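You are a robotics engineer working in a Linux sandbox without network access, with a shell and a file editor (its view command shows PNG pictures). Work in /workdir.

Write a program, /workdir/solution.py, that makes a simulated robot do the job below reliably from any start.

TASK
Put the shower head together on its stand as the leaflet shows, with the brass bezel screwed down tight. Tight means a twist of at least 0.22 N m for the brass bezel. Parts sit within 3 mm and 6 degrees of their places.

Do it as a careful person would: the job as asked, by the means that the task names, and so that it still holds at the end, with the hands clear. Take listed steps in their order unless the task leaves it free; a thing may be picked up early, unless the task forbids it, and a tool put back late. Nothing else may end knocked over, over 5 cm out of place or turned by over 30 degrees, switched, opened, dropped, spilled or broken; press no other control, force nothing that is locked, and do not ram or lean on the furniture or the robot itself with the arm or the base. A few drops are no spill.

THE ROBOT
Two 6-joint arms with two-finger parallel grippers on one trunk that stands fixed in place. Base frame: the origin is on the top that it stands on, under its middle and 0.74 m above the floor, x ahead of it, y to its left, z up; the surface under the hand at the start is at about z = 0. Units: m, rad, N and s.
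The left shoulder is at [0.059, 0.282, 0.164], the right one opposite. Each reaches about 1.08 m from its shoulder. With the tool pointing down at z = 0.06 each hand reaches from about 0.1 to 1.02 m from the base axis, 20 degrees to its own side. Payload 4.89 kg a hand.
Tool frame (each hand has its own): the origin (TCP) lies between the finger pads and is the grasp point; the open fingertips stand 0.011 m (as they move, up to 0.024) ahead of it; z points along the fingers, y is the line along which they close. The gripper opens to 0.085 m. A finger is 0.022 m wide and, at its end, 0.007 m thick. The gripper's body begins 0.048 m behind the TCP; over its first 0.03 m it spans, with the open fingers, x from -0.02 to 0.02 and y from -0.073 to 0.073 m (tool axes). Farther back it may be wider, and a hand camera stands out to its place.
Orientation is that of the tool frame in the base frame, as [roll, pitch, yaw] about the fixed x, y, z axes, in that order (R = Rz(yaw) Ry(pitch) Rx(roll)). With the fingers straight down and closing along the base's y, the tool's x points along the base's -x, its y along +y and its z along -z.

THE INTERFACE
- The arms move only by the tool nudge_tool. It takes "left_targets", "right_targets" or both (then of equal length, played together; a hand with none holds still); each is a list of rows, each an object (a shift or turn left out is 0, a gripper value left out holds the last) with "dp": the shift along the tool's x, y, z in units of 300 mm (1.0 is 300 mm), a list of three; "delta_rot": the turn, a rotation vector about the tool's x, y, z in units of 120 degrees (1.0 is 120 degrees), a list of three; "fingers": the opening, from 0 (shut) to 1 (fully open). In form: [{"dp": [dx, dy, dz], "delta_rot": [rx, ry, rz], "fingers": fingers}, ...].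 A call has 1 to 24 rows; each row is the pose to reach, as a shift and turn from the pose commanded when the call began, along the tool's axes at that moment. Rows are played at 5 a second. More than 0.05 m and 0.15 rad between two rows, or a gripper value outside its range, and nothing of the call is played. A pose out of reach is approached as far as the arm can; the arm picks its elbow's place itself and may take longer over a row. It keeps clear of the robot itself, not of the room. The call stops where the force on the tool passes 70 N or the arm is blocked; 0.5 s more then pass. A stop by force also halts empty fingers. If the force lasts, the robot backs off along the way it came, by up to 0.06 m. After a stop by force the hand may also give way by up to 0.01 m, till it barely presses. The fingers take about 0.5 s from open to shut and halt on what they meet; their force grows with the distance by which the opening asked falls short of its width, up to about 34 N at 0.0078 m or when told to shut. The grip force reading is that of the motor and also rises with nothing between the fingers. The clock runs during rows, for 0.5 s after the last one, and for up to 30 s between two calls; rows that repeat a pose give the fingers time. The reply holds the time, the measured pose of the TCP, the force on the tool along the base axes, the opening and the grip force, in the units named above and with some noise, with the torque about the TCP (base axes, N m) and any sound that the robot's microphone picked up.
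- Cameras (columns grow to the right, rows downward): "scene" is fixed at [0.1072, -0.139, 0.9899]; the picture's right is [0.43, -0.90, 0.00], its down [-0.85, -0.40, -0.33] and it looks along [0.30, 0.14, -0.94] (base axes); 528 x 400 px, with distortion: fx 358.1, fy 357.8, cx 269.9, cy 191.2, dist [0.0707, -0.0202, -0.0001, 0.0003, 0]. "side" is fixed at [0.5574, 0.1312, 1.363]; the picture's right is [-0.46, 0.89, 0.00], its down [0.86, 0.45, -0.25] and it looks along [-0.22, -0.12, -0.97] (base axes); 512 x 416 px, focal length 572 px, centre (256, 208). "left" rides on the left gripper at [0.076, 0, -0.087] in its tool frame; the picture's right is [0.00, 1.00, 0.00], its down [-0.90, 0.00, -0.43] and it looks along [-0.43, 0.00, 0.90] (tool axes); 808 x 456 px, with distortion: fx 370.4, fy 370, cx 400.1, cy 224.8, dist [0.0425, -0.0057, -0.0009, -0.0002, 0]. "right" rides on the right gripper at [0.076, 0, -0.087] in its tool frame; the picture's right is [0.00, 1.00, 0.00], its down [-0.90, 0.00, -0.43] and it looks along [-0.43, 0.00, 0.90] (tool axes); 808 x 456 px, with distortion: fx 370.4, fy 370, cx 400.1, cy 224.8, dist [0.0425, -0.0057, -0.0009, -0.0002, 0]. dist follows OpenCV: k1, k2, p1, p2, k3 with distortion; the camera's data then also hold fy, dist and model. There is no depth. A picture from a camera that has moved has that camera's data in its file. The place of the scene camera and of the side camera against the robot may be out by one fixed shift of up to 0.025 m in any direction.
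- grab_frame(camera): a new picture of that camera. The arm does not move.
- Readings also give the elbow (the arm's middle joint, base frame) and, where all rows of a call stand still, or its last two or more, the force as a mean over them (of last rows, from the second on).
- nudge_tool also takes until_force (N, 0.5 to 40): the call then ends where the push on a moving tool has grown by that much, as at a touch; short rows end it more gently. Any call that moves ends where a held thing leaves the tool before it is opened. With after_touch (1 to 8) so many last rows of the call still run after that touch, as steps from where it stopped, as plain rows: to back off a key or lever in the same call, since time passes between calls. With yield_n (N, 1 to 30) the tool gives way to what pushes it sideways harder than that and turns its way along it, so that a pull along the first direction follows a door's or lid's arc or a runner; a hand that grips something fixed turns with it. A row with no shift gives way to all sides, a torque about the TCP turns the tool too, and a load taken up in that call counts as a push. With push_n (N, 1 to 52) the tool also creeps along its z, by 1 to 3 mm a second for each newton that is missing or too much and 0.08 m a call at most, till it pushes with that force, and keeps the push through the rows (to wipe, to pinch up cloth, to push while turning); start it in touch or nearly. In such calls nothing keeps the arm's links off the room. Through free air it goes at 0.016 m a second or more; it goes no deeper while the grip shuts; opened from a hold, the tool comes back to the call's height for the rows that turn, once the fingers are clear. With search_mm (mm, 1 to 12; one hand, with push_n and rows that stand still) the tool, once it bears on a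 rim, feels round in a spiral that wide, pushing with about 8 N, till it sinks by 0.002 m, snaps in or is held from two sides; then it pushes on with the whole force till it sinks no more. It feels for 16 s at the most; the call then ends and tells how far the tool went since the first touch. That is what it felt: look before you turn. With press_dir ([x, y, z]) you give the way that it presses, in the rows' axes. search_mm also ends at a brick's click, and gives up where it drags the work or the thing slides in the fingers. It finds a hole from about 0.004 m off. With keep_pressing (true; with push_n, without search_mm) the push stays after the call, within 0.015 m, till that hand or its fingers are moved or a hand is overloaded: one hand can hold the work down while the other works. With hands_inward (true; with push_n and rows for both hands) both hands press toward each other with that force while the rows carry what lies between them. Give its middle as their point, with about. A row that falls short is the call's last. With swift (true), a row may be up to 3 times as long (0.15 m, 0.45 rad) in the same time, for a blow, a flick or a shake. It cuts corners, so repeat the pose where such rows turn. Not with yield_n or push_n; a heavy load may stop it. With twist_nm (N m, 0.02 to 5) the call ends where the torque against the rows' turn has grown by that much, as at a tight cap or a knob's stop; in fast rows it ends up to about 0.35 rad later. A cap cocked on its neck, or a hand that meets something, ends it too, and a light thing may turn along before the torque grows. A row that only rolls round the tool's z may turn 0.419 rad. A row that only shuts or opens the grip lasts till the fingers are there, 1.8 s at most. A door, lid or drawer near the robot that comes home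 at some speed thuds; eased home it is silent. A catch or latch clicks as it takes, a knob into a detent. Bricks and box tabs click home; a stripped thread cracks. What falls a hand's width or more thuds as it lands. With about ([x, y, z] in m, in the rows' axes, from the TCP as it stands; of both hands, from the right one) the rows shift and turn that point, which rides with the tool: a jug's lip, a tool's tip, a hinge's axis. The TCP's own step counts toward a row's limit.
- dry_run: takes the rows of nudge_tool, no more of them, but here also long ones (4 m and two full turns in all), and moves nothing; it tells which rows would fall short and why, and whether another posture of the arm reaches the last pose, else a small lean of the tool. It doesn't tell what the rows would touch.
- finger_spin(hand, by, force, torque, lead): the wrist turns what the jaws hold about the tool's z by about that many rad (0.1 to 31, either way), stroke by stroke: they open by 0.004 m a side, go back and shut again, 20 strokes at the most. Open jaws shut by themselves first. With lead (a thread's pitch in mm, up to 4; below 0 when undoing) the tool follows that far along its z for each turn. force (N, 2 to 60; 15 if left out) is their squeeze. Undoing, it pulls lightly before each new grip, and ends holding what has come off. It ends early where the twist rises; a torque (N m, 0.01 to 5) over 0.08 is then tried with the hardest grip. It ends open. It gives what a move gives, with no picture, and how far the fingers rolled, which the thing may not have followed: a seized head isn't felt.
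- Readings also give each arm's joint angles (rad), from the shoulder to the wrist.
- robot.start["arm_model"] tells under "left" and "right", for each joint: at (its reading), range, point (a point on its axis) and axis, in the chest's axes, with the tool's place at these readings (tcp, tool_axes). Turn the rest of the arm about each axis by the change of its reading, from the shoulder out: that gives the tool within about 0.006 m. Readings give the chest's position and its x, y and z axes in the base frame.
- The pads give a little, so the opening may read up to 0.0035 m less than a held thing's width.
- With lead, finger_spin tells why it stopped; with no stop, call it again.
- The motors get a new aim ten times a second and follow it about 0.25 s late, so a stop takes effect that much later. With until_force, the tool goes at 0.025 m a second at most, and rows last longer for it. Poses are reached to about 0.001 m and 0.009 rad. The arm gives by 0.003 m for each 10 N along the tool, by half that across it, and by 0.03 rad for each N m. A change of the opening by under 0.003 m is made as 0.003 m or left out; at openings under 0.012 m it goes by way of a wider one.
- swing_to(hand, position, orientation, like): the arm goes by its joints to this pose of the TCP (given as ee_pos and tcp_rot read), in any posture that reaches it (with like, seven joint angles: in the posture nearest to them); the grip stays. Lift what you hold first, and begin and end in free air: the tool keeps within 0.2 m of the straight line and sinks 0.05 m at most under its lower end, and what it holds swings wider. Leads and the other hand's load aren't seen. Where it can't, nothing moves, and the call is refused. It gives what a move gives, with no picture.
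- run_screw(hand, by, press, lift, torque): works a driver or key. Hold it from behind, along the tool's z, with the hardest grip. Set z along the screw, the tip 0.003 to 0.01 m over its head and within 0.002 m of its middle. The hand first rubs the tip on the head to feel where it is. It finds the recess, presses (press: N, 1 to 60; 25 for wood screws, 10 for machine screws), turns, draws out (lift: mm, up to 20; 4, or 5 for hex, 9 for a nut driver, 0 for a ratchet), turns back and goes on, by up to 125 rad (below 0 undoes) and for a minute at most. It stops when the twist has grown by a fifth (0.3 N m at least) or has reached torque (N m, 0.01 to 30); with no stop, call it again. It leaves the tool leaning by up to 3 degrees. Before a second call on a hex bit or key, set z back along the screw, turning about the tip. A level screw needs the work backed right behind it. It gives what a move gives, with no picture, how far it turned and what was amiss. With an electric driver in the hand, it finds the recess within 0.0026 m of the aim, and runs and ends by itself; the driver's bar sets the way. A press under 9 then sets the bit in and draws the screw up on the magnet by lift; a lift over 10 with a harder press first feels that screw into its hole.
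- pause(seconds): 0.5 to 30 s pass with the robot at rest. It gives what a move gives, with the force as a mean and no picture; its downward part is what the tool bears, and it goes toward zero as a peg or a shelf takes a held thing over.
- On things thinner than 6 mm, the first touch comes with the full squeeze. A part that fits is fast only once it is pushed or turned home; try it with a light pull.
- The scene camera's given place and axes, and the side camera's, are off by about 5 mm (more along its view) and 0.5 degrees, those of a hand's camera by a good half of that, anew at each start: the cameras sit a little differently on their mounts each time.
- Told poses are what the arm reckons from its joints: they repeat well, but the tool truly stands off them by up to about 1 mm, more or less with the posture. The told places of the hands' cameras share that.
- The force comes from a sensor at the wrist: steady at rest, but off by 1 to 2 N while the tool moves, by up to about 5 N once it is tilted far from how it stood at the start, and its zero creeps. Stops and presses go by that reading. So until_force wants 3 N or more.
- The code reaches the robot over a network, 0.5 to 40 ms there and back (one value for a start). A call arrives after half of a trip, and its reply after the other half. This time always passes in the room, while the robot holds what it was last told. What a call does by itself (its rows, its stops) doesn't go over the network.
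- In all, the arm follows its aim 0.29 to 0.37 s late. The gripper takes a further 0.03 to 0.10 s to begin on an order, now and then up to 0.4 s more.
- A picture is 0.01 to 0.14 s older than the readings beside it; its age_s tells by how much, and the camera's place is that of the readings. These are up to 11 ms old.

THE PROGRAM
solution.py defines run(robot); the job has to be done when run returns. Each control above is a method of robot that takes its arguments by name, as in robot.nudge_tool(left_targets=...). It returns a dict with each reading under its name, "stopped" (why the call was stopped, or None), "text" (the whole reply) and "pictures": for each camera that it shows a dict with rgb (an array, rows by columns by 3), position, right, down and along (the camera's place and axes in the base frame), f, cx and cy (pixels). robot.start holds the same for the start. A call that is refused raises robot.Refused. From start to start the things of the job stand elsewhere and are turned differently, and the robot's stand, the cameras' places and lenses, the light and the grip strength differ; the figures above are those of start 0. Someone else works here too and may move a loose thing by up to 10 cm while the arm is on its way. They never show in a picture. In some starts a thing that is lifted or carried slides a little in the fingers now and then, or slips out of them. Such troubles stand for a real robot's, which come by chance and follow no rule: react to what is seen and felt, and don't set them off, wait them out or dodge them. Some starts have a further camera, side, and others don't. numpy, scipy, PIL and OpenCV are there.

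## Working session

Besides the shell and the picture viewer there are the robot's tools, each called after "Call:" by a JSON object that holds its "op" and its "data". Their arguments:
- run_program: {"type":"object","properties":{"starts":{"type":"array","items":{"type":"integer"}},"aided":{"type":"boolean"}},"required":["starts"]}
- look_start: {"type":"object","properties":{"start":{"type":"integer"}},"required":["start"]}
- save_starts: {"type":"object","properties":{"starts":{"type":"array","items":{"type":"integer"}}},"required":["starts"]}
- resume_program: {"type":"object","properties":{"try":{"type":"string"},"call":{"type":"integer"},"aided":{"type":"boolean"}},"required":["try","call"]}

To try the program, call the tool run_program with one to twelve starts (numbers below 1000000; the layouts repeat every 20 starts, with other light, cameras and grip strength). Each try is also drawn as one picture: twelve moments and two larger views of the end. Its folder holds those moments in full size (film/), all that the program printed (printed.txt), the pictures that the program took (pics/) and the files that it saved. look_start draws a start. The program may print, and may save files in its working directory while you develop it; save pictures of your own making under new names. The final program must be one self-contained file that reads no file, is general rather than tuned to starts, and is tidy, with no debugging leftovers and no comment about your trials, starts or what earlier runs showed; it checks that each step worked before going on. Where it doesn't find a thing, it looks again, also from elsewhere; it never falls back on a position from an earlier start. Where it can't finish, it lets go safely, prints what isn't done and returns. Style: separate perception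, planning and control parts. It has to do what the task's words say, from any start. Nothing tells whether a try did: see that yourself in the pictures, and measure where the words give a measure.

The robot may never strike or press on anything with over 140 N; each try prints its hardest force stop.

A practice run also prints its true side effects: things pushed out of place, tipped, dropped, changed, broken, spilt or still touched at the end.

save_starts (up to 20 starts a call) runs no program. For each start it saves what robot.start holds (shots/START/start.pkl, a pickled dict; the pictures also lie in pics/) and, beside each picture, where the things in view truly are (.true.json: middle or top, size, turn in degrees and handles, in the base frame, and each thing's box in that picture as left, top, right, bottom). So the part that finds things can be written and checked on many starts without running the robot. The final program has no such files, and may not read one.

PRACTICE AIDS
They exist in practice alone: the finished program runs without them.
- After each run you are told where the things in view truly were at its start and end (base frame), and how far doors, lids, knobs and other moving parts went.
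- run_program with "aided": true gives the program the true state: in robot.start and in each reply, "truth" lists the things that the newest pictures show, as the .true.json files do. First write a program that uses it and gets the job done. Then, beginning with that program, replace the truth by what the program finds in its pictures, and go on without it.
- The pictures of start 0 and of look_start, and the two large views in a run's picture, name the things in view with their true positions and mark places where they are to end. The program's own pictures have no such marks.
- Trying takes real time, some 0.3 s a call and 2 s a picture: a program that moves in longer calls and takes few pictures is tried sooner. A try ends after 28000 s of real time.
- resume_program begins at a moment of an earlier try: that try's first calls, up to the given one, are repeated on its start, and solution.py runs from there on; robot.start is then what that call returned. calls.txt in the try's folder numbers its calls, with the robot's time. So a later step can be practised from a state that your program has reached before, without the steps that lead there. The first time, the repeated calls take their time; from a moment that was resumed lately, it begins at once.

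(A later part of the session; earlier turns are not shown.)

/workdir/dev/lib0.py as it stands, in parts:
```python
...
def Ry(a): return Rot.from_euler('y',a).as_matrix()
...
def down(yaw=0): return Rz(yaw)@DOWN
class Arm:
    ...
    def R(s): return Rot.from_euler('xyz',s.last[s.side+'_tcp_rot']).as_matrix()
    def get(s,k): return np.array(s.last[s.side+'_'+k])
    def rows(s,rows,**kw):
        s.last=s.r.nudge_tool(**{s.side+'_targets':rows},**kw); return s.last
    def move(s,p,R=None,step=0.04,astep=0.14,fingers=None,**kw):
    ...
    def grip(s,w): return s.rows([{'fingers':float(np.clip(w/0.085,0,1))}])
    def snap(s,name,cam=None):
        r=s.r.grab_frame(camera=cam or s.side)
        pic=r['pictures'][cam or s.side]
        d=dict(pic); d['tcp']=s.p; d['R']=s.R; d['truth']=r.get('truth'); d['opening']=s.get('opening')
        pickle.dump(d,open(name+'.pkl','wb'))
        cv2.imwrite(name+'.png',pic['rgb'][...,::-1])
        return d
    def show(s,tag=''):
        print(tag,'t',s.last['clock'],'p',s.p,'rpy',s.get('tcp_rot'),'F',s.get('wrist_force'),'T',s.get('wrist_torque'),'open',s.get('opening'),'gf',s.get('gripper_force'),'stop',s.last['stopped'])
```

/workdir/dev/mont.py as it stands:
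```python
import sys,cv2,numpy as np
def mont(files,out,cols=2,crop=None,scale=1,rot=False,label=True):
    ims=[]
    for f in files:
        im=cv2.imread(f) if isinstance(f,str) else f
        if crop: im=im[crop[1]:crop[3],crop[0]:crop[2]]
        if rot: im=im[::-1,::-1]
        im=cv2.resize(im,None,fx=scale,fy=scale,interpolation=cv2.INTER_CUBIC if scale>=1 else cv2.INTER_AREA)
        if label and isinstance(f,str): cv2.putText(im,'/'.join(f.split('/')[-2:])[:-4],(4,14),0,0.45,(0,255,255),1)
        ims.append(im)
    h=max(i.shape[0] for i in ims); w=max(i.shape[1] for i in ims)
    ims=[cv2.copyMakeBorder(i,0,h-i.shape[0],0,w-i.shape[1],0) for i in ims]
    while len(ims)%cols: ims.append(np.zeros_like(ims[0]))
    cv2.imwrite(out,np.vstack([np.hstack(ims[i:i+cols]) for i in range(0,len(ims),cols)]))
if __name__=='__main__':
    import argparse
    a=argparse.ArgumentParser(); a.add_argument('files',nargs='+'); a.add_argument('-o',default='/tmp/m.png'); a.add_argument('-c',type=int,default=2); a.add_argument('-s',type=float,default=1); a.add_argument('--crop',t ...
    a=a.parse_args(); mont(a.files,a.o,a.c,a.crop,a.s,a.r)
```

Call:
{"op": "run_program", "data": {"starts": [8]}}

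```text
start 8: the program ran to its end; ended at 64 s after 67 calls; force stops 0; side effects: none; picture: runs/005_start8/film.png
truly, at the start (base frame, m): filter screen middle [0.252, -0.149, 0.019], turned 34.0 degrees; swirl insert middle [0.453, -0.065, 0.018], turned 154.0 degrees; nozzle plate middle [0.485, 0.035, 0.018], turned -178.0 degrees; sealing ring middle [0.315, -0.24, 0.021], turned -90.0 degrees; brass bezel middle [0.444, -0.227, 0.018], turned 14.0 degrees; shower head leaflet middle [0.636, 0.001, 0.133], turned -90.0 degrees; shower head shell middle [0.335, -0.035, 0.062], turned -90.0 degrees; shower head board middle [0.37, -0.035, 0.011], turned -90.0 degrees
truly, at the end (base frame, m): filter screen middle [0.252, -0.149, 0.019], turned 34.0 degrees; swirl insert middle [0.453, -0.065, 0.018], turned 154.0 degrees; nozzle plate middle [0.485, 0.035, 0.018], turned -178.0 degrees; sealing ring middle [0.315, -0.24, 0.021], turned -90.0 degrees; brass bezel middle [0.444, -0.227, 0.018], turned 14.0 degrees; shower head shell middle [0.335, -0.035, 0.062], turned -90.0 degrees; shower head board middle [0.37, -0.035, 0.011], turned -90.0 degrees; shower head leaflet middle [0.636, 0.001, 0.133], turned -90.0 degrees
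.957  1.571  0.668]
z+ [1.  2.5 2.5] [0.8 2.4 2.4] [-2.  0. -0.] [ 0.667 -0.017  0.     1.977  1.96   1.571  0.668]
bob z [1.  2.5 2.5] [0.9 2.3 2.1] [-2.  0. -0.] [ 0.667 -0.017  0.     1.977  1.958  1.571  0.668]
bob z [1.  2.5 2.5] [1.  2.2 1.9] [-2.  0. -0.] [ 0.667 -0.017  0.     1.977  1.958  1.571  0.668]
bob z [1.  2.5 2.5] [1.1 2.2 1.9] [-2.  0. -0.] [ 0.667 -0.017  0.     1.977  1.958  1.571  0.668]
bob z [1.  2.5 2.5] [1.  2.2 1.7] [-2.  0. -0.] [ 0.667 -0.019  0.     1.977  1.958  1.571  0.668]
bob x [1.  2.5 2.5] [0.8 2.  1.8] [-2.  0. -0.] [ 0.667 -0.017  0.     1.977  1.957  1.571  0.667]
bob x [1.  2.5 2.5] [0.5 2.  1.8] [-2.  0. -0.] [ 0.667 -0.017  0.     1.976  1.957  1.571  0.667]
bob x [1.  2.5 2.5] [0.7 2.1 1.9] [-2.  0. -0.] [ 0.667 -0.017  0.     1.976  1.957  1.571  0.667]
bob x [1.  2.5 2.5] [0.4 1.4 1.9] [-2.  0. -0.] [ 0.665 -0.017  0.     1.977  1.958  1.571  0.667]
bob z x+ [1.2 2.5 2.5] [1.2 1.9 1.6] [-2.  0. -0.] [ 0.667 -0.019  0.     1.976  1.957  1.571  0.668]
bob z x+ [1.5 2.5 2.5] [1.2 1.8 2. ] [-2.  0. -0.] [ 0.667 -0.017  0.     1.977  1.958  1.571  0.668]
bob z x+ [1.8 2.5 2.5] [1.3 1.8 1.9] [-2.  0. -0.] [ 0.667 -0.019  0.     1.977  1.958  1.571  0.668]
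bob z x+ [2.  2.5 2.5] [1.3 1.8 2.3] [-2.  0. -0.] [ 0.667 -0.019  0.     1.979  1.96   1.571  0.668]
bob z x+ [2.3 2.5 2.5] [1.4 1.8 2. ] [-2.  0. -0.] [ 0.667 -0.019  0.     1.977  1.958  1.571  0.668]
bob z x+ [2.5 2.5 2.5] [1.5 1.7 1.9] [-2.  0. -0.] [ 0.667 -0.019  0.     1.977  1.958  1.571  0.668]
rx+2 [2.5 2.5 2.5] [1.6 1.7 2. ] [-2.  0. -0.] [ 0.667 -0.019  0.     1.979  1.958  1.571  0.668]
rx+2 [2.5 2.5 2.5] [1.6 1.7 2. ] [-2.  0. -0.] [ 0.667 -0.019  0.     1.979  1.958  1.571  0.668]
rx+2 [2.5 2.5 2.5] [1.6 1.7 2. ] [-2.  0. -0.] [ 0.667 -0.019  0.     1.979  1.958  1.571  0.668]
rx+2 [2.5 2.5 2.5] [1.6 1.7 2. ] [-2.  0. -0.] [ 0.667 -0.019  0.     1.979  1.958  1.571  0.668]
rx+2 [2.5 2.5 2.5] [1.5 1.7 1.9] [ 6. -7.  0.] [ 0.672 -0.019  0.     1.979  1.96   1.58   0.672]
rx+2 [2.5 2.5 2.5] [1.7 1.7 2.1] [12. -2.  1.] [ 0.674 -0.014  0.     1.972  1.95   1.581  0.674]
rx+2 [2.5 2.5 2.5] [1.6 1.8 2. ] [11. -2.  0.] [ 0.674 -0.014  0.     1.972  1.95   1.581  0.674]
rx+2 [2.5 2.5 2.5] [1.5 1.8 2. ] [11. -2.  0.] [ 0.674 -0.014  0.     1.972  1.95   1.581  0.674]
rx+2 [2.5 2.5 2.5] [1.6 1.8 2. ] [11. -2.  0.] [ 0.674 -0.014  0.     1.972  1.95   1.581  0.674]
rx+2 [2.5 2.5 2.5] [1.6 1.8 2. ] [11. -2.  0.] [ 0.674 -0.014  0.     1.972  1.95   1.581  0.674]
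```

```bash
cd /workdir; D=$(ls -d runs/* | tail -1); head -42 $D/printed.txt | tr -s ' '
```

```text
x+ [0.2 0. 0. ] [ 0.2 -0.1 -0.1] [-2. 0. -0.] [ 0.661 -0.023 0. 1.977 1.953 1.571 0.663]
x+ [0.5 0. 0. ] [ 0.2 -0.1 -0.1] [-2. 0. -0.] [ 0.661 -0.023 0. 1.977 1.953 1.571 0.663]
x+ [0.8 0. 0. ] [ 0.2 -0.1 -0.1] [-2. 0. -0.] [ 0.661 -0.023 0. 1.977 1.953 1.571 0.663]
x+ [1. 0. 0.] [ 0.2 -0.1 -0.1] [-2. 0. -0.] [ 0.661 -0.023 0. 1.977 1.953 1.571 0.663]
x+ [1.2 0. 0. ] [ 0.2 -0.1 -0.1] [-2. 0. -0.] [ 0.661 -0.023 0. 1.977 1.953 1.571 0.663]
x+ [1.5 0. 0. ] [1.1 0.7 0.2] [-2. 0. -0.] [ 0.665 -0.023 0. 1.977 1.953 1.571 0.665]
x+ [1.8 0. 0. ] [1.1 0.7 0.1] [-2. 0. -0.] [ 0.665 -0.023 0. 1.977 1.953 1.571 0.665]
x+ [2. 0. 0.] [ 1.4 -0.3 0.3] [-2. 0. -0.] [ 0.663 -0.024 0. 1.979 1.953 1.571 0.665]
x+ [2.3 0. 0. ] [ 1.5 -0.2 0.4] [-2. 0. -0.] [ 0.665 -0.024 0. 1.979 1.953 1.571 0.665]
x+ [2.5 0. 0. ] [ 1.4 -0.2 0.4] [-2. 0. -0.] [ 0.665 -0.024 0. 1.979 1.953 1.571 0.665]
x+ [2.8 0. 0. ] [ 1.5 -0.2 0.4] [-2. 0. -0.] [ 0.665 -0.024 0. 1.979 1.953 1.571 0.665]
x+ [3. 0. 0.] [ 1.4 -0.2 0.4] [-2. 0. -0.] [ 0.665 -0.024 0. 1.979 1.953 1.571 0.665]
x- [2.8 0. 0. ] [ 1.4 -0.2 0.4] [-2. 0. -0.] [ 0.665 -0.024 0. 1.979 1.953 1.571 0.665]
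x- [2.5 0. 0. ] [ 1.5 -0.2 0.4] [-2. 0. -0.] [ 0.665 -0.024 0. 1.979 1.953 1.571 0.665]
x- [2.3 0. 0. ] [ 1.4 -0.2 0.4] [-2. 0. -0.] [ 0.665 -0.024 0. 1.979 1.953 1.571 0.665]
x- [2. 0. 0.] [ 1.4 -0.2 0.4] [-2. 0. -0.] [ 0.665 -0.024 0. 1.979 1.953 1.571 0.665]
x- [1.8 0. 0. ] [ 1.5 -0.2 0.4] [-2. 0. -0.] [ 0.665 -0.024 0. 1.979 1.953 1.571 0.665]
x- [1.5 0. 0. ] [ 1.4 -0.2 0.4] [-2. 0. -0.] [ 0.665 -0.024 0. 1.979 1.953 1.571 0.665]
x- [1.2 0. 0. ] [ 1.4 -0.2 0.4] [-2. 0. -0.] [ 0.665 -0.024 0. 1.979 1.953 1.571 0.665]
x- [1. 0. 0.] [0.3 0.1 0.4] [-2. 0. -0.] [ 0.663 -0.023 0. 1.977 1.953 1.571 0.663]
y+ [1. 0.2 0. ] [0.4 0.1 0.3] [-2. 0. -0.] [ 0.663 -0.023 0. 1.977 1.953 1.571 0.663]
y+ [1. 0.5 0. ] [0.4 0.1 0.3] [-2. 0. -0.] [ 0.663 -0.023 0. 1.977 1.953 1.571 0.663]
y+ [1. 0.8 0. ] [0.4 0.1 0.4] [-2. 0. -0.] [ 0.663 -0.023 0. 1.977 1.953 1.571 0.663]
y+ [1. 1. 0.] [0.4 0.1 0.3] [-2. 0. -0.] [ 0.663 -0.023 0. 1.977 1.953 1.571 0.663]
y+ [1. 1.2 0. ] [0.8 1.1 0.5] [-2. 0. -0.] [ 0.665 -0.021 0. 1.976 1.953 1.571 0.665]
y+ [1. 1.5 0. ] [0.8 1.1 0.5] [-2. 0. -0.] [ 0.665 -0.021 0. 1.976 1.953 1.571 0.665]
y+ [1. 1.8 0. ] [0.8 1.1 0.5] [-2. 0. -0.] [ 0.665 -0.021 0. 1.976 1.953 1.571 0.665]
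y+ [1. 2. 0.] [0.8 1.1 0.5] [-2. 0. -0.] [ 0.665 -0.021 0. 1.976 1.953 1.571 0.665]
y+ [1. 2.3 0. ] [0.8 1.1 0.5] [-2. 0. -0.] [ 0.665 -0.021 0. 1.976 1.953 1.571 0.665]
y+ [1. 2.5 0. ] [0.6 2.2 0.3] [-2. 0. -0.] [ 0.667 -0.017 0. 1.972 1.953 1.571 0.668]
z+ [1. 2.5 0.2] [0.6 2.1 0.2] [-2. 0. -0.] [ 0.667 -0.019 0. 1.974 1.953 1.571 0.668]
z+ [1. 2.5 0.5] [0.6 2.1 0.2] [-2. 0. -0.] [ 0.667 -0.019 0. 1.974 1.953 1.571 0.667]
z+ [1. 2.5 0.8] [0.6 2.1 0.2] [-2. 0. -0.] [ 0.667 -0.019 0. 1.974 1.953 1.571 0.667]
z+ [1. 2.5 1. ] [0.6 2.1 0.2] [-2. 0. -0.] [ 0.667 -0.019 0. 1.974 1.953 1.571 0.667]
z+ [1. 2.5 1.2] [1. 2.4 1.5] [-2. 0. -0.] [ 0.667 -0.017 0. 1.976 1.957 1.571 0.668]
z+ [1. 2.5 1.5] [1. 2.4 1.5] [-2. 0. -0.] [ 0.667 -0.017 0. 1.976 1.957 1.571 0.668]
z+ [1. 2.5 1.8] [1. 2.4 1.4] [-2. 0. -0.] [ 0.667 -0.017 0. 1.976 1.957 1.571 0.668]
z+ [1. 2.5 2. ] [1. 2.4 1.4] [-2. 0. -0.] [ 0.667 -0.017 0. 1.976 1.957 1.571 0.668]
z+ [1. 2.5 2.3] [1. 2.4 1.5] [-2. 0. -0.] [ 0.667 -0.017 0. 1.976 1.957 1.571 0.668]
z+ [1. 2.5 2.5] [0.8 2.4 2.4] [-2. 0. -0.] [ 0.667 -0.017 0. 1.977 1.96 1.571 0.668]
bob z [1. 2.5 2.5] [0.9 2.3 2.1] [-2. 0. -0.] [ 0.667 -0.017 0. 1.977 1.958 1.571 0.668]
bob z [1. 2.5 2.5] [1. 2.2 1.9] [-2. 0. -0.] [ 0.667 -0.017 0. 1.977 1.958 1.571 0.668]
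```

```bash
cd /workdir; cat >> dev/lib0.py <<'E'
def tip(w): return 0.011+np.sqrt(0.0575**2-(w/2-0.0055)**2)-0.044
def note(A):
    ls=[l for l in A.last['text'].split('\n') if not l.startswith(('left_','right_','chest','clock')) and 'joints allow' not in l]
    if ls: print('   NOTE',ls)
def settle(A,p,R,tol=0.0003):
    p=np.array(p)
    for i in range(10):
        e=A.p-p; w=Rot.from_matrix(A.R@R.T).as_rotvec()
        if np.hypot(*e[:2])<tol and abs(e[2])<0.0006 and np.hypot(*w[:2])<0.008: break
        A.move(p,R)
def dz(A,d,step=0.002,**kw):
    n=min(24,int(np.ceil(abs(d)/step))); v=A.R.T@np.array([0,0,d])
    A.rows([{'dp':list(v*i/n/0.3)} for i in range(1,n+1)],**kw)
def tr(A,name):
    t=[t for t in A.last.get('truth',[]) if t['name']==name]
    print('   truth',[(x['centre'],x['yaw'],x['tilt'],x['foot_top_z']) for x in t])
E
cat > dev/e5.py <<'E'
def run(robot):
    T={t['name']:t for t in robot.start['truth']}
    L=Arm(robot,'left'); A=Arm(robot,'right')
    sh=np.array(T['shower head shell']['centre'])
    L.move([0.45,0.45,0.40],down()); A.move([A.p[0],A.p[1],0.4]); A.move([0.4,-0.2,0.35],down())
    def truth(name):
        A.last=A.r.grab_frame(camera='right'); tr(A,name); return [t for t in A.last['truth'] if t['name']==name][0]
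    for name,w,ztip,yaw in [('filter screen',0.012,0.017,0),('swirl insert',0.020,0.0195,0),('nozzle plate',0.041,0.016,0),('sealing ring',0.059,0.018,0),('brass bezel',0.060,0.014,0)]:
        c=T[name]['centre']; n=name.split()[0]; R=down(yaw)
        A.move([c[0],c[1],0.2],R); c=truth(name)['centre']; A.grip(w+0.012)
        A.move([c[0],c[1],0.06],R); settle(A,[c[0],c[1],ztip+tip(w)+0.01],R); dz(A,-0.01); A.show('at'); 
        A.grip(w-0.008); A.show('grip'); note(A); zg=A.p[2]
        dz(A,0.02); A.show('lift'); note(A); A.snap(n+'_held'); A.move([c[0],c[1],0.2],R); A.move([sh[0],sh[1],0.2],R); note(A)
        z0=zg-0.01+(0.132 if n in('sealing','brass') else 0.12)
        if n=='sealing': z0-=0.009
        if n=='swirl': z0+=0.003
        A.move([sh[0],sh[1],z0],R); settle(A,[sh[0],sh[1],z0],R); A.snap(n+'_over'); truth(name)
        dz(A,-0.04,until_force=5); A.show('touch'); print('   foot z',A.p[2]-zg+0.01+(0.009 if n=='sealing' else 0)); note(A); truth(name); A.snap(n+'_in')
        if n=='brass': return
        A.rows([{}]*6,push_n=10); A.show('push');  print('   foot z',A.p[2]-zg+0.01+(0.009 if n=='sealing' else 0)); note(A); truth(name)
        dz(A,0.003)
        A.grip(w+0.005); note(A); dz(A,0.04,0.005); truth(name); A.snap(n+'_done'); A.move([sh[0],sh[1],0.2],R)
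E
cat dev/lib0.py dev/e5.py > solution.py
```

```text
(no output)
```

Call:
{"op": "run_program", "data": {"starts": [8], "aided": true}}

```text
start 8: the program crashed; ended at 37 s after 35 calls; force stops 0; side effects: none; picture: runs/006_start8/film.png
truly, at the start (base frame, m): filter screen middle [0.252, -0.149, 0.019], turned 34.0 degrees; swirl insert middle [0.453, -0.065, 0.018], turned 154.0 degrees; nozzle plate middle [0.485, 0.035, 0.018], turned -178.0 degrees; sealing ring middle [0.315, -0.24, 0.021], turned -90.0 degrees; brass bezel middle [0.444, -0.227, 0.018], turned 14.0 degrees; shower head leaflet middle [0.636, 0.001, 0.133], turned -90.0 degrees; shower head shell middle [0.335, -0.035, 0.062], turned -90.0 degrees; shower head board middle [0.37, -0.035, 0.011], turned -90.0 degrees
truly, at the end (base frame, m): filter screen middle [0.324, -0.178, 0.019], turned 34.0 degrees; swirl insert middle [0.453, -0.065, 0.018], turned 154.0 degrees; nozzle plate middle [0.485, 0.035, 0.018], turned -178.0 degrees; sealing ring middle [0.315, -0.24, 0.021], turned -90.0 degrees; brass bezel middle [0.444, -0.227, 0.018], turned 14.0 degrees; shower head shell middle [0.335, -0.035, 0.062], turned -90.0 degrees; shower head board middle [0.37, -0.035, 0.011], turned -90.0 degrees; shower head leaflet middle [0.636, 0.001, 0.133], turned -90.0 degrees
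   truth [([0.252, -0.149, 0.019], 34.0, 0, [0.01, 0.027])]
at t 21.6 p [ 0.2523 -0.1498  0.0412] rpy [-3.14  -0.003 -3.134] F [-0.4 -0.1  0.2] T [ 0.04 -0.05 -0.01] open 0.0236 gf 0.1 stop None
grip t 22.6 p [ 0.2525 -0.149   0.0414] rpy [-3.14  -0.003 -3.134] F [0.  0.  0.9] T [ 0.02  0.   -0.01] open 0.0036 gf 0.0 stop None
lift t 25.3 p [ 0.2522 -0.1494  0.0617] rpy [-3.14  -0.003 -3.134] F [ 0.  -0.3  0.3] T [ 0.05 -0.01 -0.03] open 0.0036 gf 0.0 stop None
   truth [([0.324, -0.178, 0.019], 34.0, 0, [0.01, 0.027])]
Traceback (most recent call last):
  File "solution.py", line 75, in run
    dz(A,-0.04,until_force=5); A.show('touch'); print('   foot z',A.p[2]-zg+0.01+(0.009 if n=='sealing' else 0)); note(A); truth(name); A.snap(n+'_in')
    ~~^^^^^^^^^^^^^^^^^^^^^^^
  File "solution.py", line 53, in dz
    n=min(24,int(np.ceil(abs(d)/step))); v=A.R.T@np.array([0,0,d])
                                           ^^^
  File "solution.py", line 15, in R
    def R(s): return Rot.from_euler('xyz',s.last[s.side+'_tcp_rot']).as_matrix()
                                          ~~~~~~^^^^^^^^^^^^^^^^^^^
KeyError: 'right_tcp_rot'
```

```bash
cd /workdir; D=$(ls -d runs/* | tail -1); sed -e 's/stop stopped.*//' -e 's/rpy \[[^]]*\]//' -e 's/the force on the tool changed.*//' $D/printed.txt | tr -s ' ' | cut -c1-300;  python3 dev/mont.py $D/{filter,swirl,nozzle,sealing,brass}_over.png $D/{filter,swirl,nozzle,sealing,brass}_in.png $D/{filter,swirl,nozzle,sealing}_done.png  -c 5 --crop 280 130 530 380 -s 1.6 -o /tmp/m0.png
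```

```text
 truth [([0.252, -0.149, 0.019], 34.0, 0, [0.01, 0.027])]
at t 21.6 p [ 0.2523 -0.1498 0.0412] F [-0.4 -0.1 0.2] T [ 0.04 -0.05 -0.01] open 0.0236 gf 0.1 stop None
grip t 22.6 p [ 0.2525 -0.149 0.0414] F [0. 0. 0.9] T [ 0.02 0. -0.01] open 0.0036 gf 0.0 stop None
lift t 25.3 p [ 0.2522 -0.1494 0.0617] F [ 0. -0.3 0.3] T [ 0.05 -0.01 -0.03] open 0.0036 gf 0.0 stop None
 truth [([0.324, -0.178, 0.019], 34.0, 0, [0.01, 0.027])]
Traceback (most recent call last):
 File "solution.py", line 75, in run
 dz(A,-0.04,until_force=5); A.show('touch'); print(' foot z',A.p[2]-zg+0.01+(0.009 if n=='sealing' else 0)); note(A); truth(name); A.snap(n+'_in')
 ~~^^^^^^^^^^^^^^^^^^^^^^^
 File "solution.py", line 53, in dz
 n=min(24,int(np.ceil(abs(d)/step))); v=A.R.T@np.array([0,0,d])
 ^^^
 File "solution.py", line 15, in R
 def R(s): return Rot.from_euler('xyz',s.last[s.side+'_tcp_rot']).as_matrix()
 ~~~~~~^^^^^^^^^^^^^^^^^^^
KeyError: 'right_tcp_rot'[ WARN:0@0.026] global loadsave.cpp:275 findDecoder imread_('runs/006_start8/swirl_over.png'): can't open/read file: check file path/integrity
Traceback (most recent call last):
  File "/workdir/dev/mont.py", line 18, in <module>
    a=a.parse_args(); mont(a.files,a.o,a.c,a.crop,a.s,a.r)
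                      ~~~~^^^^^^^^^^^^^^^^^^^^^^^^^^^^^^^^
  File "/workdir/dev/mont.py", line 6, in mont
    if crop: im=im[crop[1]:crop[3],crop[0]:crop[2]]
                ~~^^^^^^^^^^^^^^^^^^^^^^^^^^^^^^^^^
TypeError: 'NoneType' object is not subscriptable
```

View /tmp/m0.png

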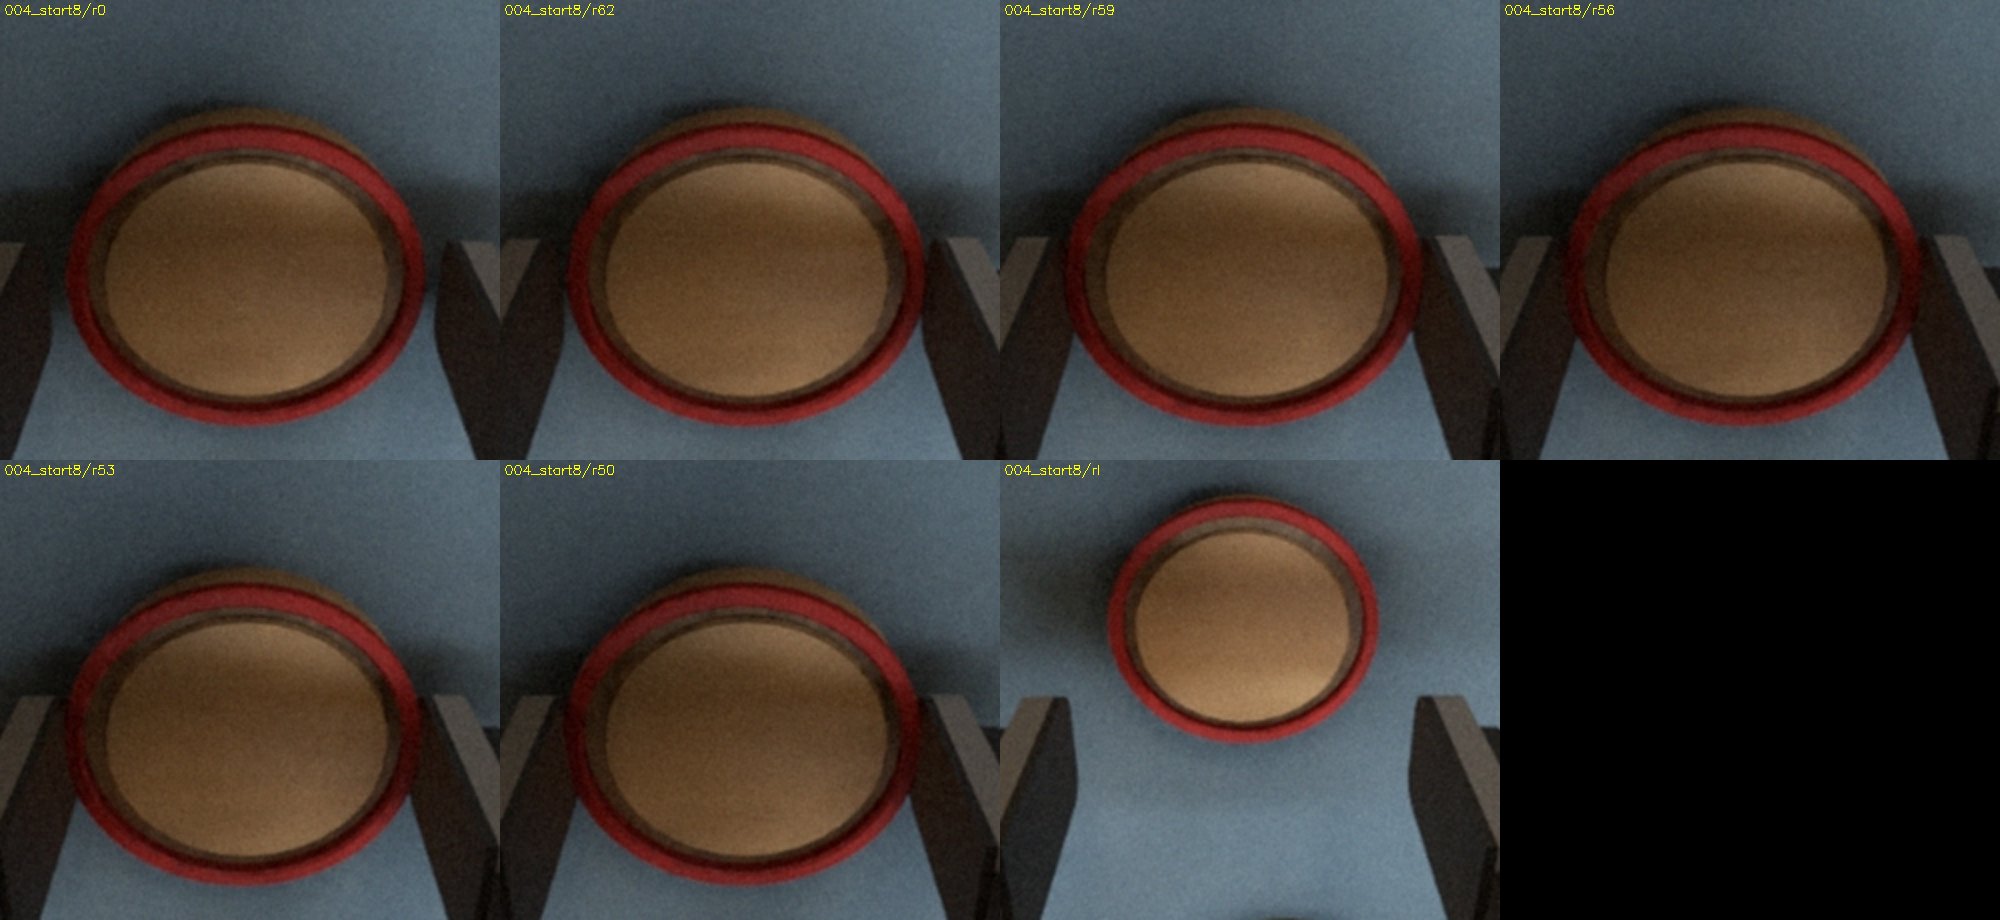

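```bash
cd /workdir; python3 - <<'E'
s=open('dev/e5.py').read()
s=s.replace("A.last=A.r.grab_frame(camera='right'); tr(A,name); return [t for t in A.last['truth'] if t['name']==name][0]","A.last['truth']=A.r.grab_frame(camera='right')['truth']; tr(A,name); return ([t for t in A.last['truth'] if t['name']==name]+[None])[0]")
s=s.replace("A.move([c[0],c[1],0.06],R); settle","A.move([c[0],c[1],0.07],R); c=truth(name)['centre']; A.move([c[0],c[1],0.07],R); settle")
open('dev/e5.py','w').write(s)
E
cat dev/lib0.py dev/e5.py > solution.py
```

```text
(no output)
```

Call:
{"op": "run_program", "data": {"starts": [8], "aided": true}}

```text
start 8: the program ran to its end; ended at 195 s after 203 calls; force stops 0; side effects: sh bezel is still touched; picture: runs/007_start8/film.png
truly, at the start (base frame, m): filter screen middle [0.252, -0.149, 0.019], turned 34.0 degrees; swirl insert middle [0.453, -0.065, 0.018], turned 154.0 degrees; nozzle plate middle [0.485, 0.035, 0.018], turned -178.0 degrees; sealing ring middle [0.315, -0.24, 0.021], turned -90.0 degrees; brass bezel middle [0.444, -0.227, 0.018], turned 14.0 degrees; shower head leaflet middle [0.636, 0.001, 0.133], turned -90.0 degrees; shower head shell middle [0.335, -0.035, 0.062], turned -90.0 degrees; shower head board middle [0.37, -0.035, 0.011], turned -90.0 degrees
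truly, at the end (base frame, m): filter screen middle [0.336, -0.035, 0.105], turned 34.0 degrees; swirl insert middle [0.336, -0.035, 0.108], turned 154.0 degrees; nozzle plate middle [0.335, -0.035, 0.119], turned -178.0 degrees; sealing ring middle [0.314, -0.24, 0.021], turned -91.0 degrees; brass bezel middle [0.335, -0.035, 0.119], turned 11.0 degrees; shower head shell middle [0.335, -0.035, 0.062], turned -90.0 degrees; shower head board middle [0.37, -0.035, 0.011], turned -90.0 degrees; shower head leaflet middle [0.636, 0.001, 0.133], turned -90.0 degrees
py [3.136 0.002 3.14 ] F [-0.7  0.   0.4] T [ 0.01 -0.09  0.02] open 0.0592 gf 30.1 stop None
lift t 135.2 p [ 0.3152 -0.2402  0.0409] rpy [3.138 0.    3.14 ] F [ 0.3 -0.7  0.3] T [0.13 0.03 0.  ] open 0.052 gf 0.6 stop stopped in row 3 (right hand): the held thing left the tool; the commanded pose is now the measured one
   NOTE ['stopped in row 3 (right hand): the held thing left the tool; the commanded pose is now the measured one']
   truth [([0.314, -0.24, 0.021], -91.0, 0, [0.019, 0.023])]
touch t 152.4 p [ 0.3353 -0.035   0.1221] rpy [-3.142  0.002  3.14 ] F [1.2 0.7 1.5] T [-0.04  0.14  0.01] open 0.052 gf 1.8 stop stopped in row 17 (right hand): the force on the tool changed by as much as was asked; the commanded pose now lies on the row's line, as far along as the tool got
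   foot z 0.10369999999999999
   NOTE ["stopped in row 17 (right hand): the force on the tool changed by as much as was asked; the commanded pose now lies on the row's line, as far along as the tool got"]
   truth [([0.314, -0.24, 0.021], -91.0, 0, [0.019, 0.023])]
push t 154.4 p [ 0.3352 -0.035   0.1221] rpy [-3.141  0.006  3.14 ] F [ 0.4  0.6 11.4] T [-0.07  0.23  0.  ] open 0.052 gf 18.5 stop None
   foot z 0.10369999999999999
   truth [([0.314, -0.24, 0.021], -91.0, 0, [0.019, 0.023])]
   truth [([0.314, -0.24, 0.021], -91.0, 0, [0.019, 0.023])]
   truth [([0.444, -0.227, 0.018], 14.0, 0, [0.01, 0.025])]
   truth [([0.444, -0.227, 0.018], 14.0, 0, [0.01, 0.025])]
at t 174.3 p [ 0.4443 -0.2272  0.0334] rpy [3.138 0.002 3.14 ] F [ 0.  -0.4  0.7] T [ 0.08 -0.01  0.  ] open 0.0721 gf 0.0 stop None
grip t 176.0 p [ 0.4442 -0.2273  0.0335] rpy [ 3.138  0.002 -3.135] F [0.2 0.  0. ] T [ 0.04  0.   -0.01] open 0.0588 gf 30.6 stop None
lift t 178.7 p [ 0.4438 -0.2274  0.0534] rpy [ 3.138  0.002 -3.135] F [-0.2 -0.1 -1.5] T [ 0.03 -0.03 -0.01] open 0.0588 gf 30.4 stop None
   truth [([0.334, -0.034, 0.139], 13.0, 0, [0.132, 0.147])]
touch t 194.8 p [ 0.3346 -0.0351  0.1352] rpy [-3.14  0.    3.14] F [ 0.4 -1.1  1.7] T [ 0.14  0.06 -0.01] open 0.0585 gf 30.0 stop stopped in row 12 (right hand): the force on the tool changed by as much as was asked; the commanded pose now lies on the row's line, as far along as the tool got
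   foot z 0.11169999999999998
   NOTE ["stopped in row 12 (right hand): the force on the tool changed by as much as was asked; the commanded pose now lies on the row's line, as far along as the tool got"]
   truth [([0.335, -0.035, 0.119], 11.0, 0, [0.112, 0.127])]
```

```bash
cd /workdir; D=$(ls -d runs/* | tail -1); sed -e 's/stop stopped.*//' -e 's/rpy \[[^]]*\]//' -e 's/the force on the tool changed.*//' $D/printed.txt | tr -s ' ' | cut -c1-300 | head -60;  python3 dev/mont.py $D/{filter,swirl,nozzle,sealing,brass}_over.png $D/{filter,swirl,nozzle,sealing,brass}_in.png $D/{filter,swirl,nozzle,sealing}_done.png  -c 5 --crop 280 130 530 380 -s 1.6 -o /tmp/m0.png
```

```text
 truth [([0.252, -0.149, 0.019], 34.0, 0, [0.01, 0.027])]
 truth [([0.252, -0.149, 0.019], 34.0, 0, [0.01, 0.027])]
at t 22.5 p [ 0.2515 -0.1487 0.042 ] F [0.2 0.3 0.9] T [-0.03 0.02 -0.01] open 0.0236 gf 0.0 stop None
grip t 23.5 p [ 0.2516 -0.1486 0.0421] F [-0.1 0.1 0.6] T [ 0.01 -0.03 -0.02] open 0.0121 gf 21.9 stop None
lift t 26.2 p [ 0.2516 -0.149 0.0616] F [-0.4 -0.8 0.2] T [ 0.12 -0.06 -0.01] open 0.0121 gf 22.6 stop None
 truth [([0.335, -0.035, 0.129], 34.0, 0, [0.12, 0.137])]
touch t 37.3 p [ 0.335 -0.0352 0.1279] F [ 0.1 -0.3 0.8] T [ 0.08 -0.02 0. ] open 0.0121 gf 21.9 
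 foot z 0.09580000000000001
 NOTE ["stopped in row 15 (right hand): 
 truth [([0.335, -0.035, 0.105], 34.0, 0, [0.096, 0.113])]
push t 39.3 p [ 0.3351 -0.0351 0.1278] F [-2.1 -2.5 10.7] T [0.07 0.04 0. ] open 0.0121 gf 22.3 stop None
 foot z 0.0957
 truth [([0.336, -0.035, 0.105], 34.0, 0, [0.096, 0.113])]
 truth [([0.336, -0.035, 0.105], 34.0, 0, [0.096, 0.113])]
 truth [([0.453, -0.065, 0.018], 154.0, 0, [0.01, 0.026])]
 truth [([0.453, -0.065, 0.018], 154.0, 0, [0.01, 0.026])]
at t 54.7 p [ 0.453 -0.0649 0.0441] F [-0.4 0.1 0.7] T [ 0. -0.06 0. ] open 0.0316 gf 0.0 stop None
grip t 55.8 p [ 0.453 -0.0649 0.0441] F [-0.3 -0.1 0.6] T [ 0.02 -0.04 0.01] open 0.0201 gf 30.8 stop None
lift t 58.4 p [ 0.4533 -0.0647 0.0634] F [-0.5 -0.4 -0.1] T [ 0.05 -0.09 -0.02] open 0.0201 gf 31.0 stop None
 truth [([0.335, -0.035, 0.131], 154.0, 0, [0.123, 0.14])]
touch t 74.6 p [ 0.335 -0.035 0.1339] F [-0.7 -0.1 1.7] T [ 0.05 -0.16 0. ] open 0.0201 gf 30.8 
 foot z 0.09979999999999999
 NOTE ["stopped in row 14 (right hand): 
 truth [([0.335, -0.035, 0.108], 154.0, 0, [0.1, 0.116])]
push t 76.6 p [ 0.3351 -0.0351 0.1336] F [-0.4 0.2 10.4] T [ 0.02 -0.07 -0.01] open 0.0201 gf 30.4 stop None
 foot z 0.09949999999999999
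 truth [([0.335, -0.035, 0.108], 154.0, 0, [0.099, 0.116])]
 truth [([0.335, -0.035, 0.108], 154.0, 0, [0.1, 0.116])]
 truth [([0.485, 0.035, 0.018], -178.0, 0, [0.01, 0.025])]
 truth [([0.485, 0.035, 0.018], -178.0, 0, [0.01, 0.025])]
at t 97.6 p [0.4853 0.0352 0.038 ] F [ 0. -0.5 0.5] T [0.09 0. 0.01] open 0.0529 gf 0.1 stop None
grip t 99.3 p [0.4853 0.0352 0.0381] F [ 0.2 -0.7 1.3] T [0.1 0.01 0. ] open 0.042 gf 30.8 stop None
lift t 102.0 p [0.4847 0.0351 0.0579] F [-0.3 -0.2 -0.5] T [ 0.05 -0.05 -0.01] open 0.042 gf 30.8 stop None
 truth [([0.335, -0.035, 0.128], -178.0, 1, [0.12, 0.135])]
touch t 117.1 p [ 0.3349 -0.0344 0.1389] F [ 0.8 -0.2 0.5] T [0.02 0.04 0.01] open 0.042 gf 30.4 
 foot z 0.1108
 NOTE ["stopped in row 8 (right hand): 
 truth [([0.334, -0.034, 0.119], -178.0, 0, [0.111, 0.126])]
push t 119.0 p [ 0.3351 -0.0343 0.1389] F [0.4 1.7 9.5] T [-0.1 0.02 0. ] open 0.042 gf 30.2 stop None
 foot z 0.1108
 truth [([0.335, -0.034, 0.119], -178.0, 0, [0.111, 0.126])]
 truth [([0.334, -0.035, 0.119], -178.0, 0, [0.111, 0.126])]
 truth [([0.315, -0.24, 0.021], -90.0, 0, [0.019, 0.023])]
 truth [([0.315, -0.24, 0.021], -90.0, 0, [0.019, 0.023])]
at t 132.3 p [ 0.3154 -0.2396 0.0375] F [-0.4 0.1 0.8] T [-0.01 -0.05 0.02] open 0.0716 gf 0.0 stop None
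grip t 134.0 p [ 0.3155 -0.2396 0.0374] F [-0.7 0. 0.4] T [ 0.01 -0.09 0.02] open 0.0592 gf 30.1 stop None
lift t 135.2 p [ 0.3152 -0.2402 0.0409] F [ 0.3 -0.7 0.3] T [0.13 0.03 0. ] open 0.052 gf 0.6 
 NOTE ['stopped in row 3 (right hand): the held thing left the tool; the commanded pose is now the measured one']
 truth [([0.314, -0.24, 0.021], -91.0, 0, [0.019, 0.023])]
touch t 152.4 p [ 0.3353 -0.035 0.1221] F [1.2 0.7 1.5] T [-0.04 0.14 0.01] open 0.052 gf 1.8 
 foot z 0.10369999999999999
 NOTE ["stopped in row 17 (right hand): 
 truth [([0.314, -0.24, 0.021], -91.0, 0, [0.019, 0.023])]
push t 154.4 p [ 0.3352 -0.035 0.1221] F [ 0.4 0.6 11.4] T [-0.07 0.23 0. ] open 0.052 gf 18.5 stop None
 foot z 0.10369999999999999
 truth [([0.314, -0.24, 0.021], -91.0, 0, [0.019, 0.023])]
 truth [([0.314, -0.24, 0.021], -91.0, 0, [0.019, 0.023])]
 truth [([0.444, -0.227, 0.018], 14.0, 0, [0.01, 0.025])]
 truth [([0.444, -0.227, 0.018], 14.0, 0, [0.01, 0.025])]
at t 174.3 p [ 0.4443 -0.2272 0.0334] F [ 0. -0.4 0.7] T [ 0.08 -0.01 0. ] open 0.0721 gf 0.0 stop None
```

View /tmp/m0.png

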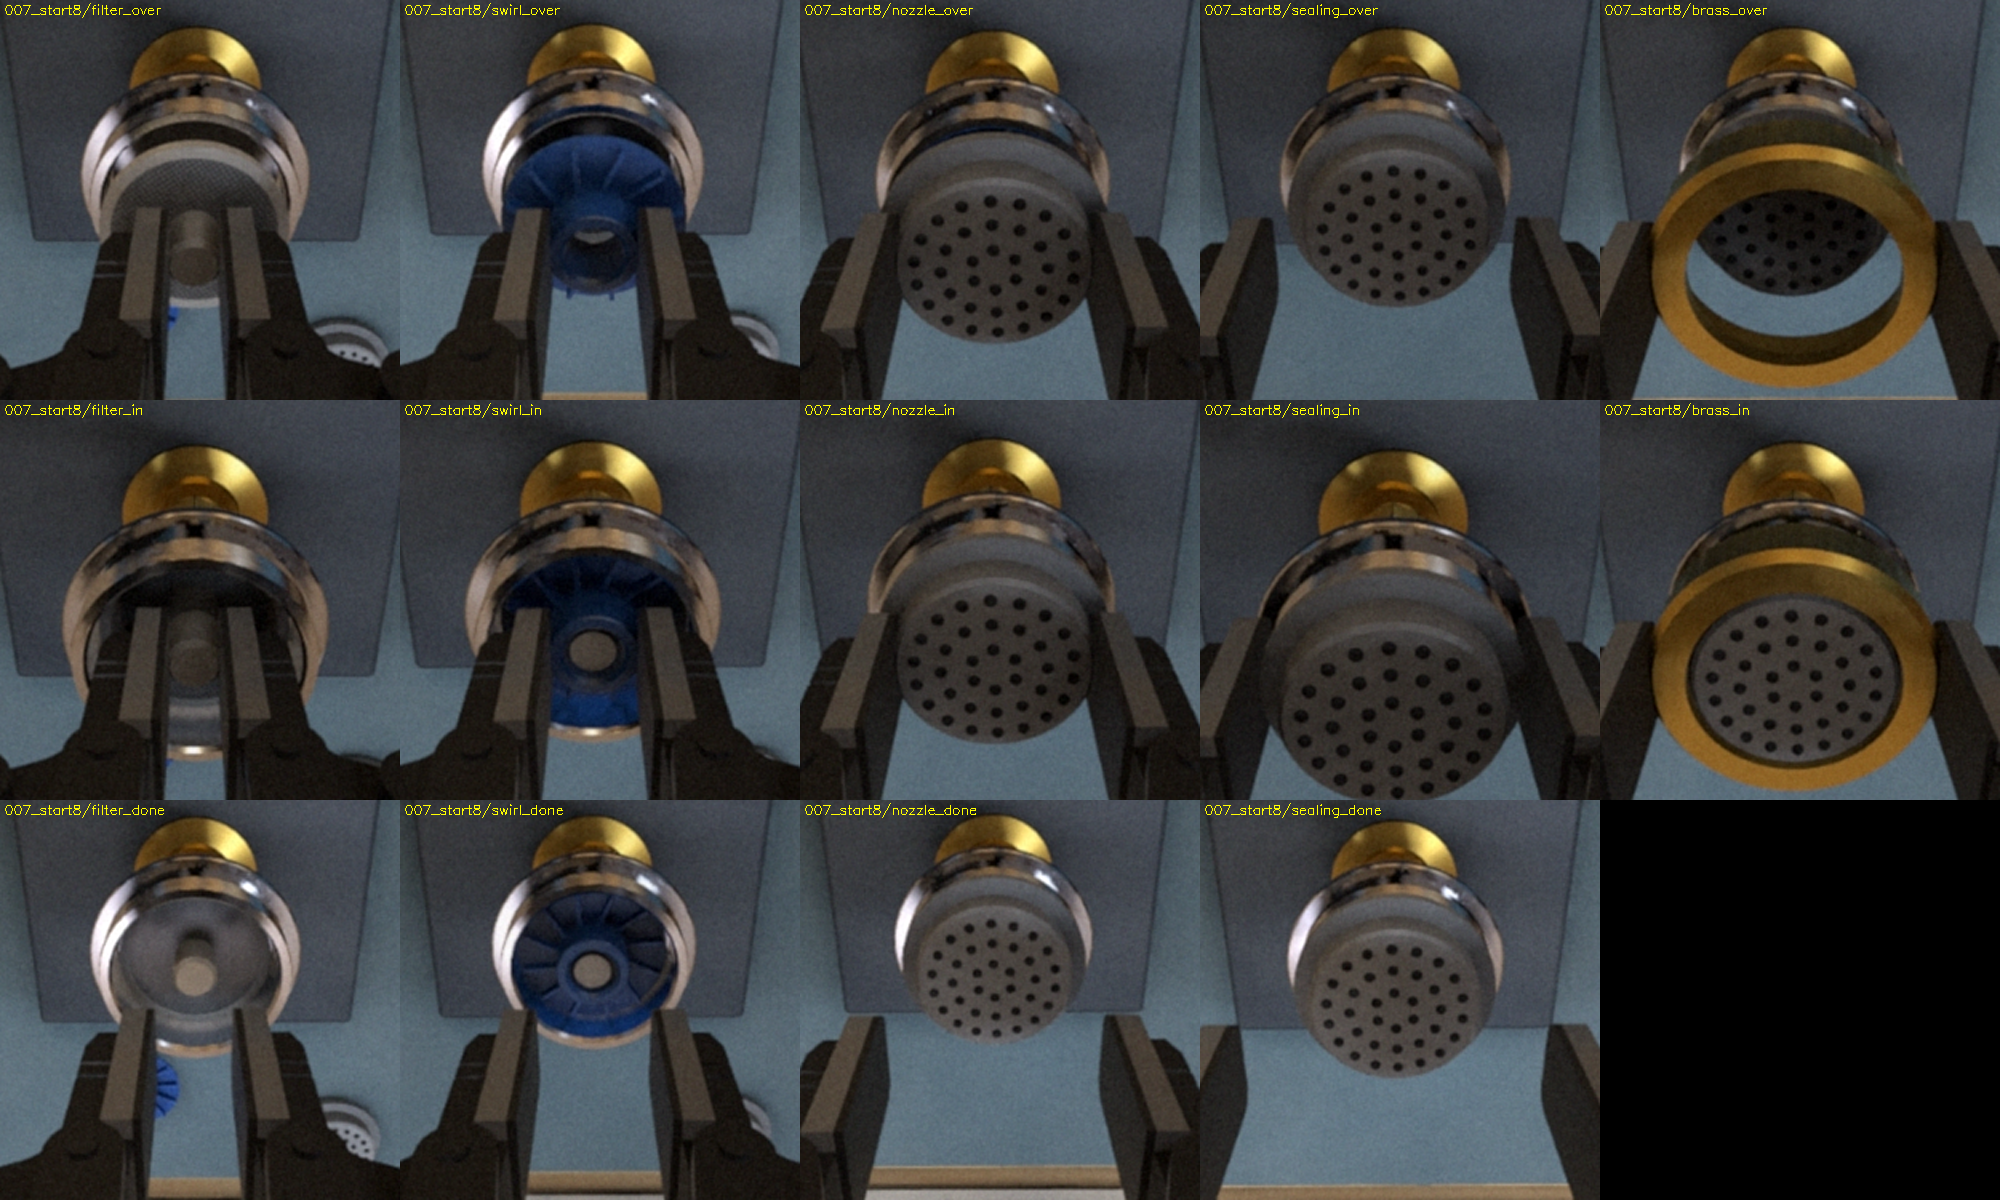

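```bash
cd /workdir; awk '$2>120 && $2<133' runs/007_start8/calls.txt | tr '\n' ';'; cat > dev/e6.py <<'E'
def run(robot):
    A=Arm(robot,'right'); R=down(0); name='sealing ring'
    def truth(name):
        A.last['truth']=A.r.grab_frame(camera='right')['truth']; tr(A,name); return ([t for t in A.last['truth'] if t['name']==name]+[None])[0]
    c=[0.315,-0.24]
    A.grip(0.07); A.move([c[0],c[1],0.2],R); A.move([c[0],c[1],0.06],R)
    A.move([c[0]-0.04,c[1],0.06],Ry(-0.9)@R); A.move([c[0]-0.03,c[1],0.035],Ry(-0.9)@R); A.snap('side'); A.move([c[0]-0.04,c[1],0.06],Ry(-0.9)@R); A.move([c[0],c[1],0.06],R)
    for k,zt in enumerate([0.015,0.0205,0.0195]):
        A.grip(0.068); settle(A,[c[0],c[1],zt+tip(0.059)],R); A.show(f'at {zt}')
        for w in [0.0615,0.058,0.055,0.052]:
            A.grip(w); A.rows([{}]); A.show(f'  {w}'); A.snap(f'g{k}_{int(w*1000)}')
        if k==0: continue
        for i in range(3):
            dz(A,0.002); A.show('  up'); note(A)
        truth(name); A.snap(f'g{k}_up'); dz(A,-0.006)
E
cat dev/lib0.py dev/e6.py > solution.py
```

```text
124 120.1 s nudge_tool;125 121.2 s nudge_tool;126 123.5 s nudge_tool;127 123.5 s grab_frame;128 123.5 s grab_frame;129 124.4 s nudge_tool;130 126.3 s nudge_tool;131 126.3 s grab_frame;132 127.4 s nudge_tool;133 128.8 s nudge_tool;134 128.9 s grab_frame;135 129.7 s nudge_tool;136 130.6 s nudge_tool;137 132.3 s nudge_tool;
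```

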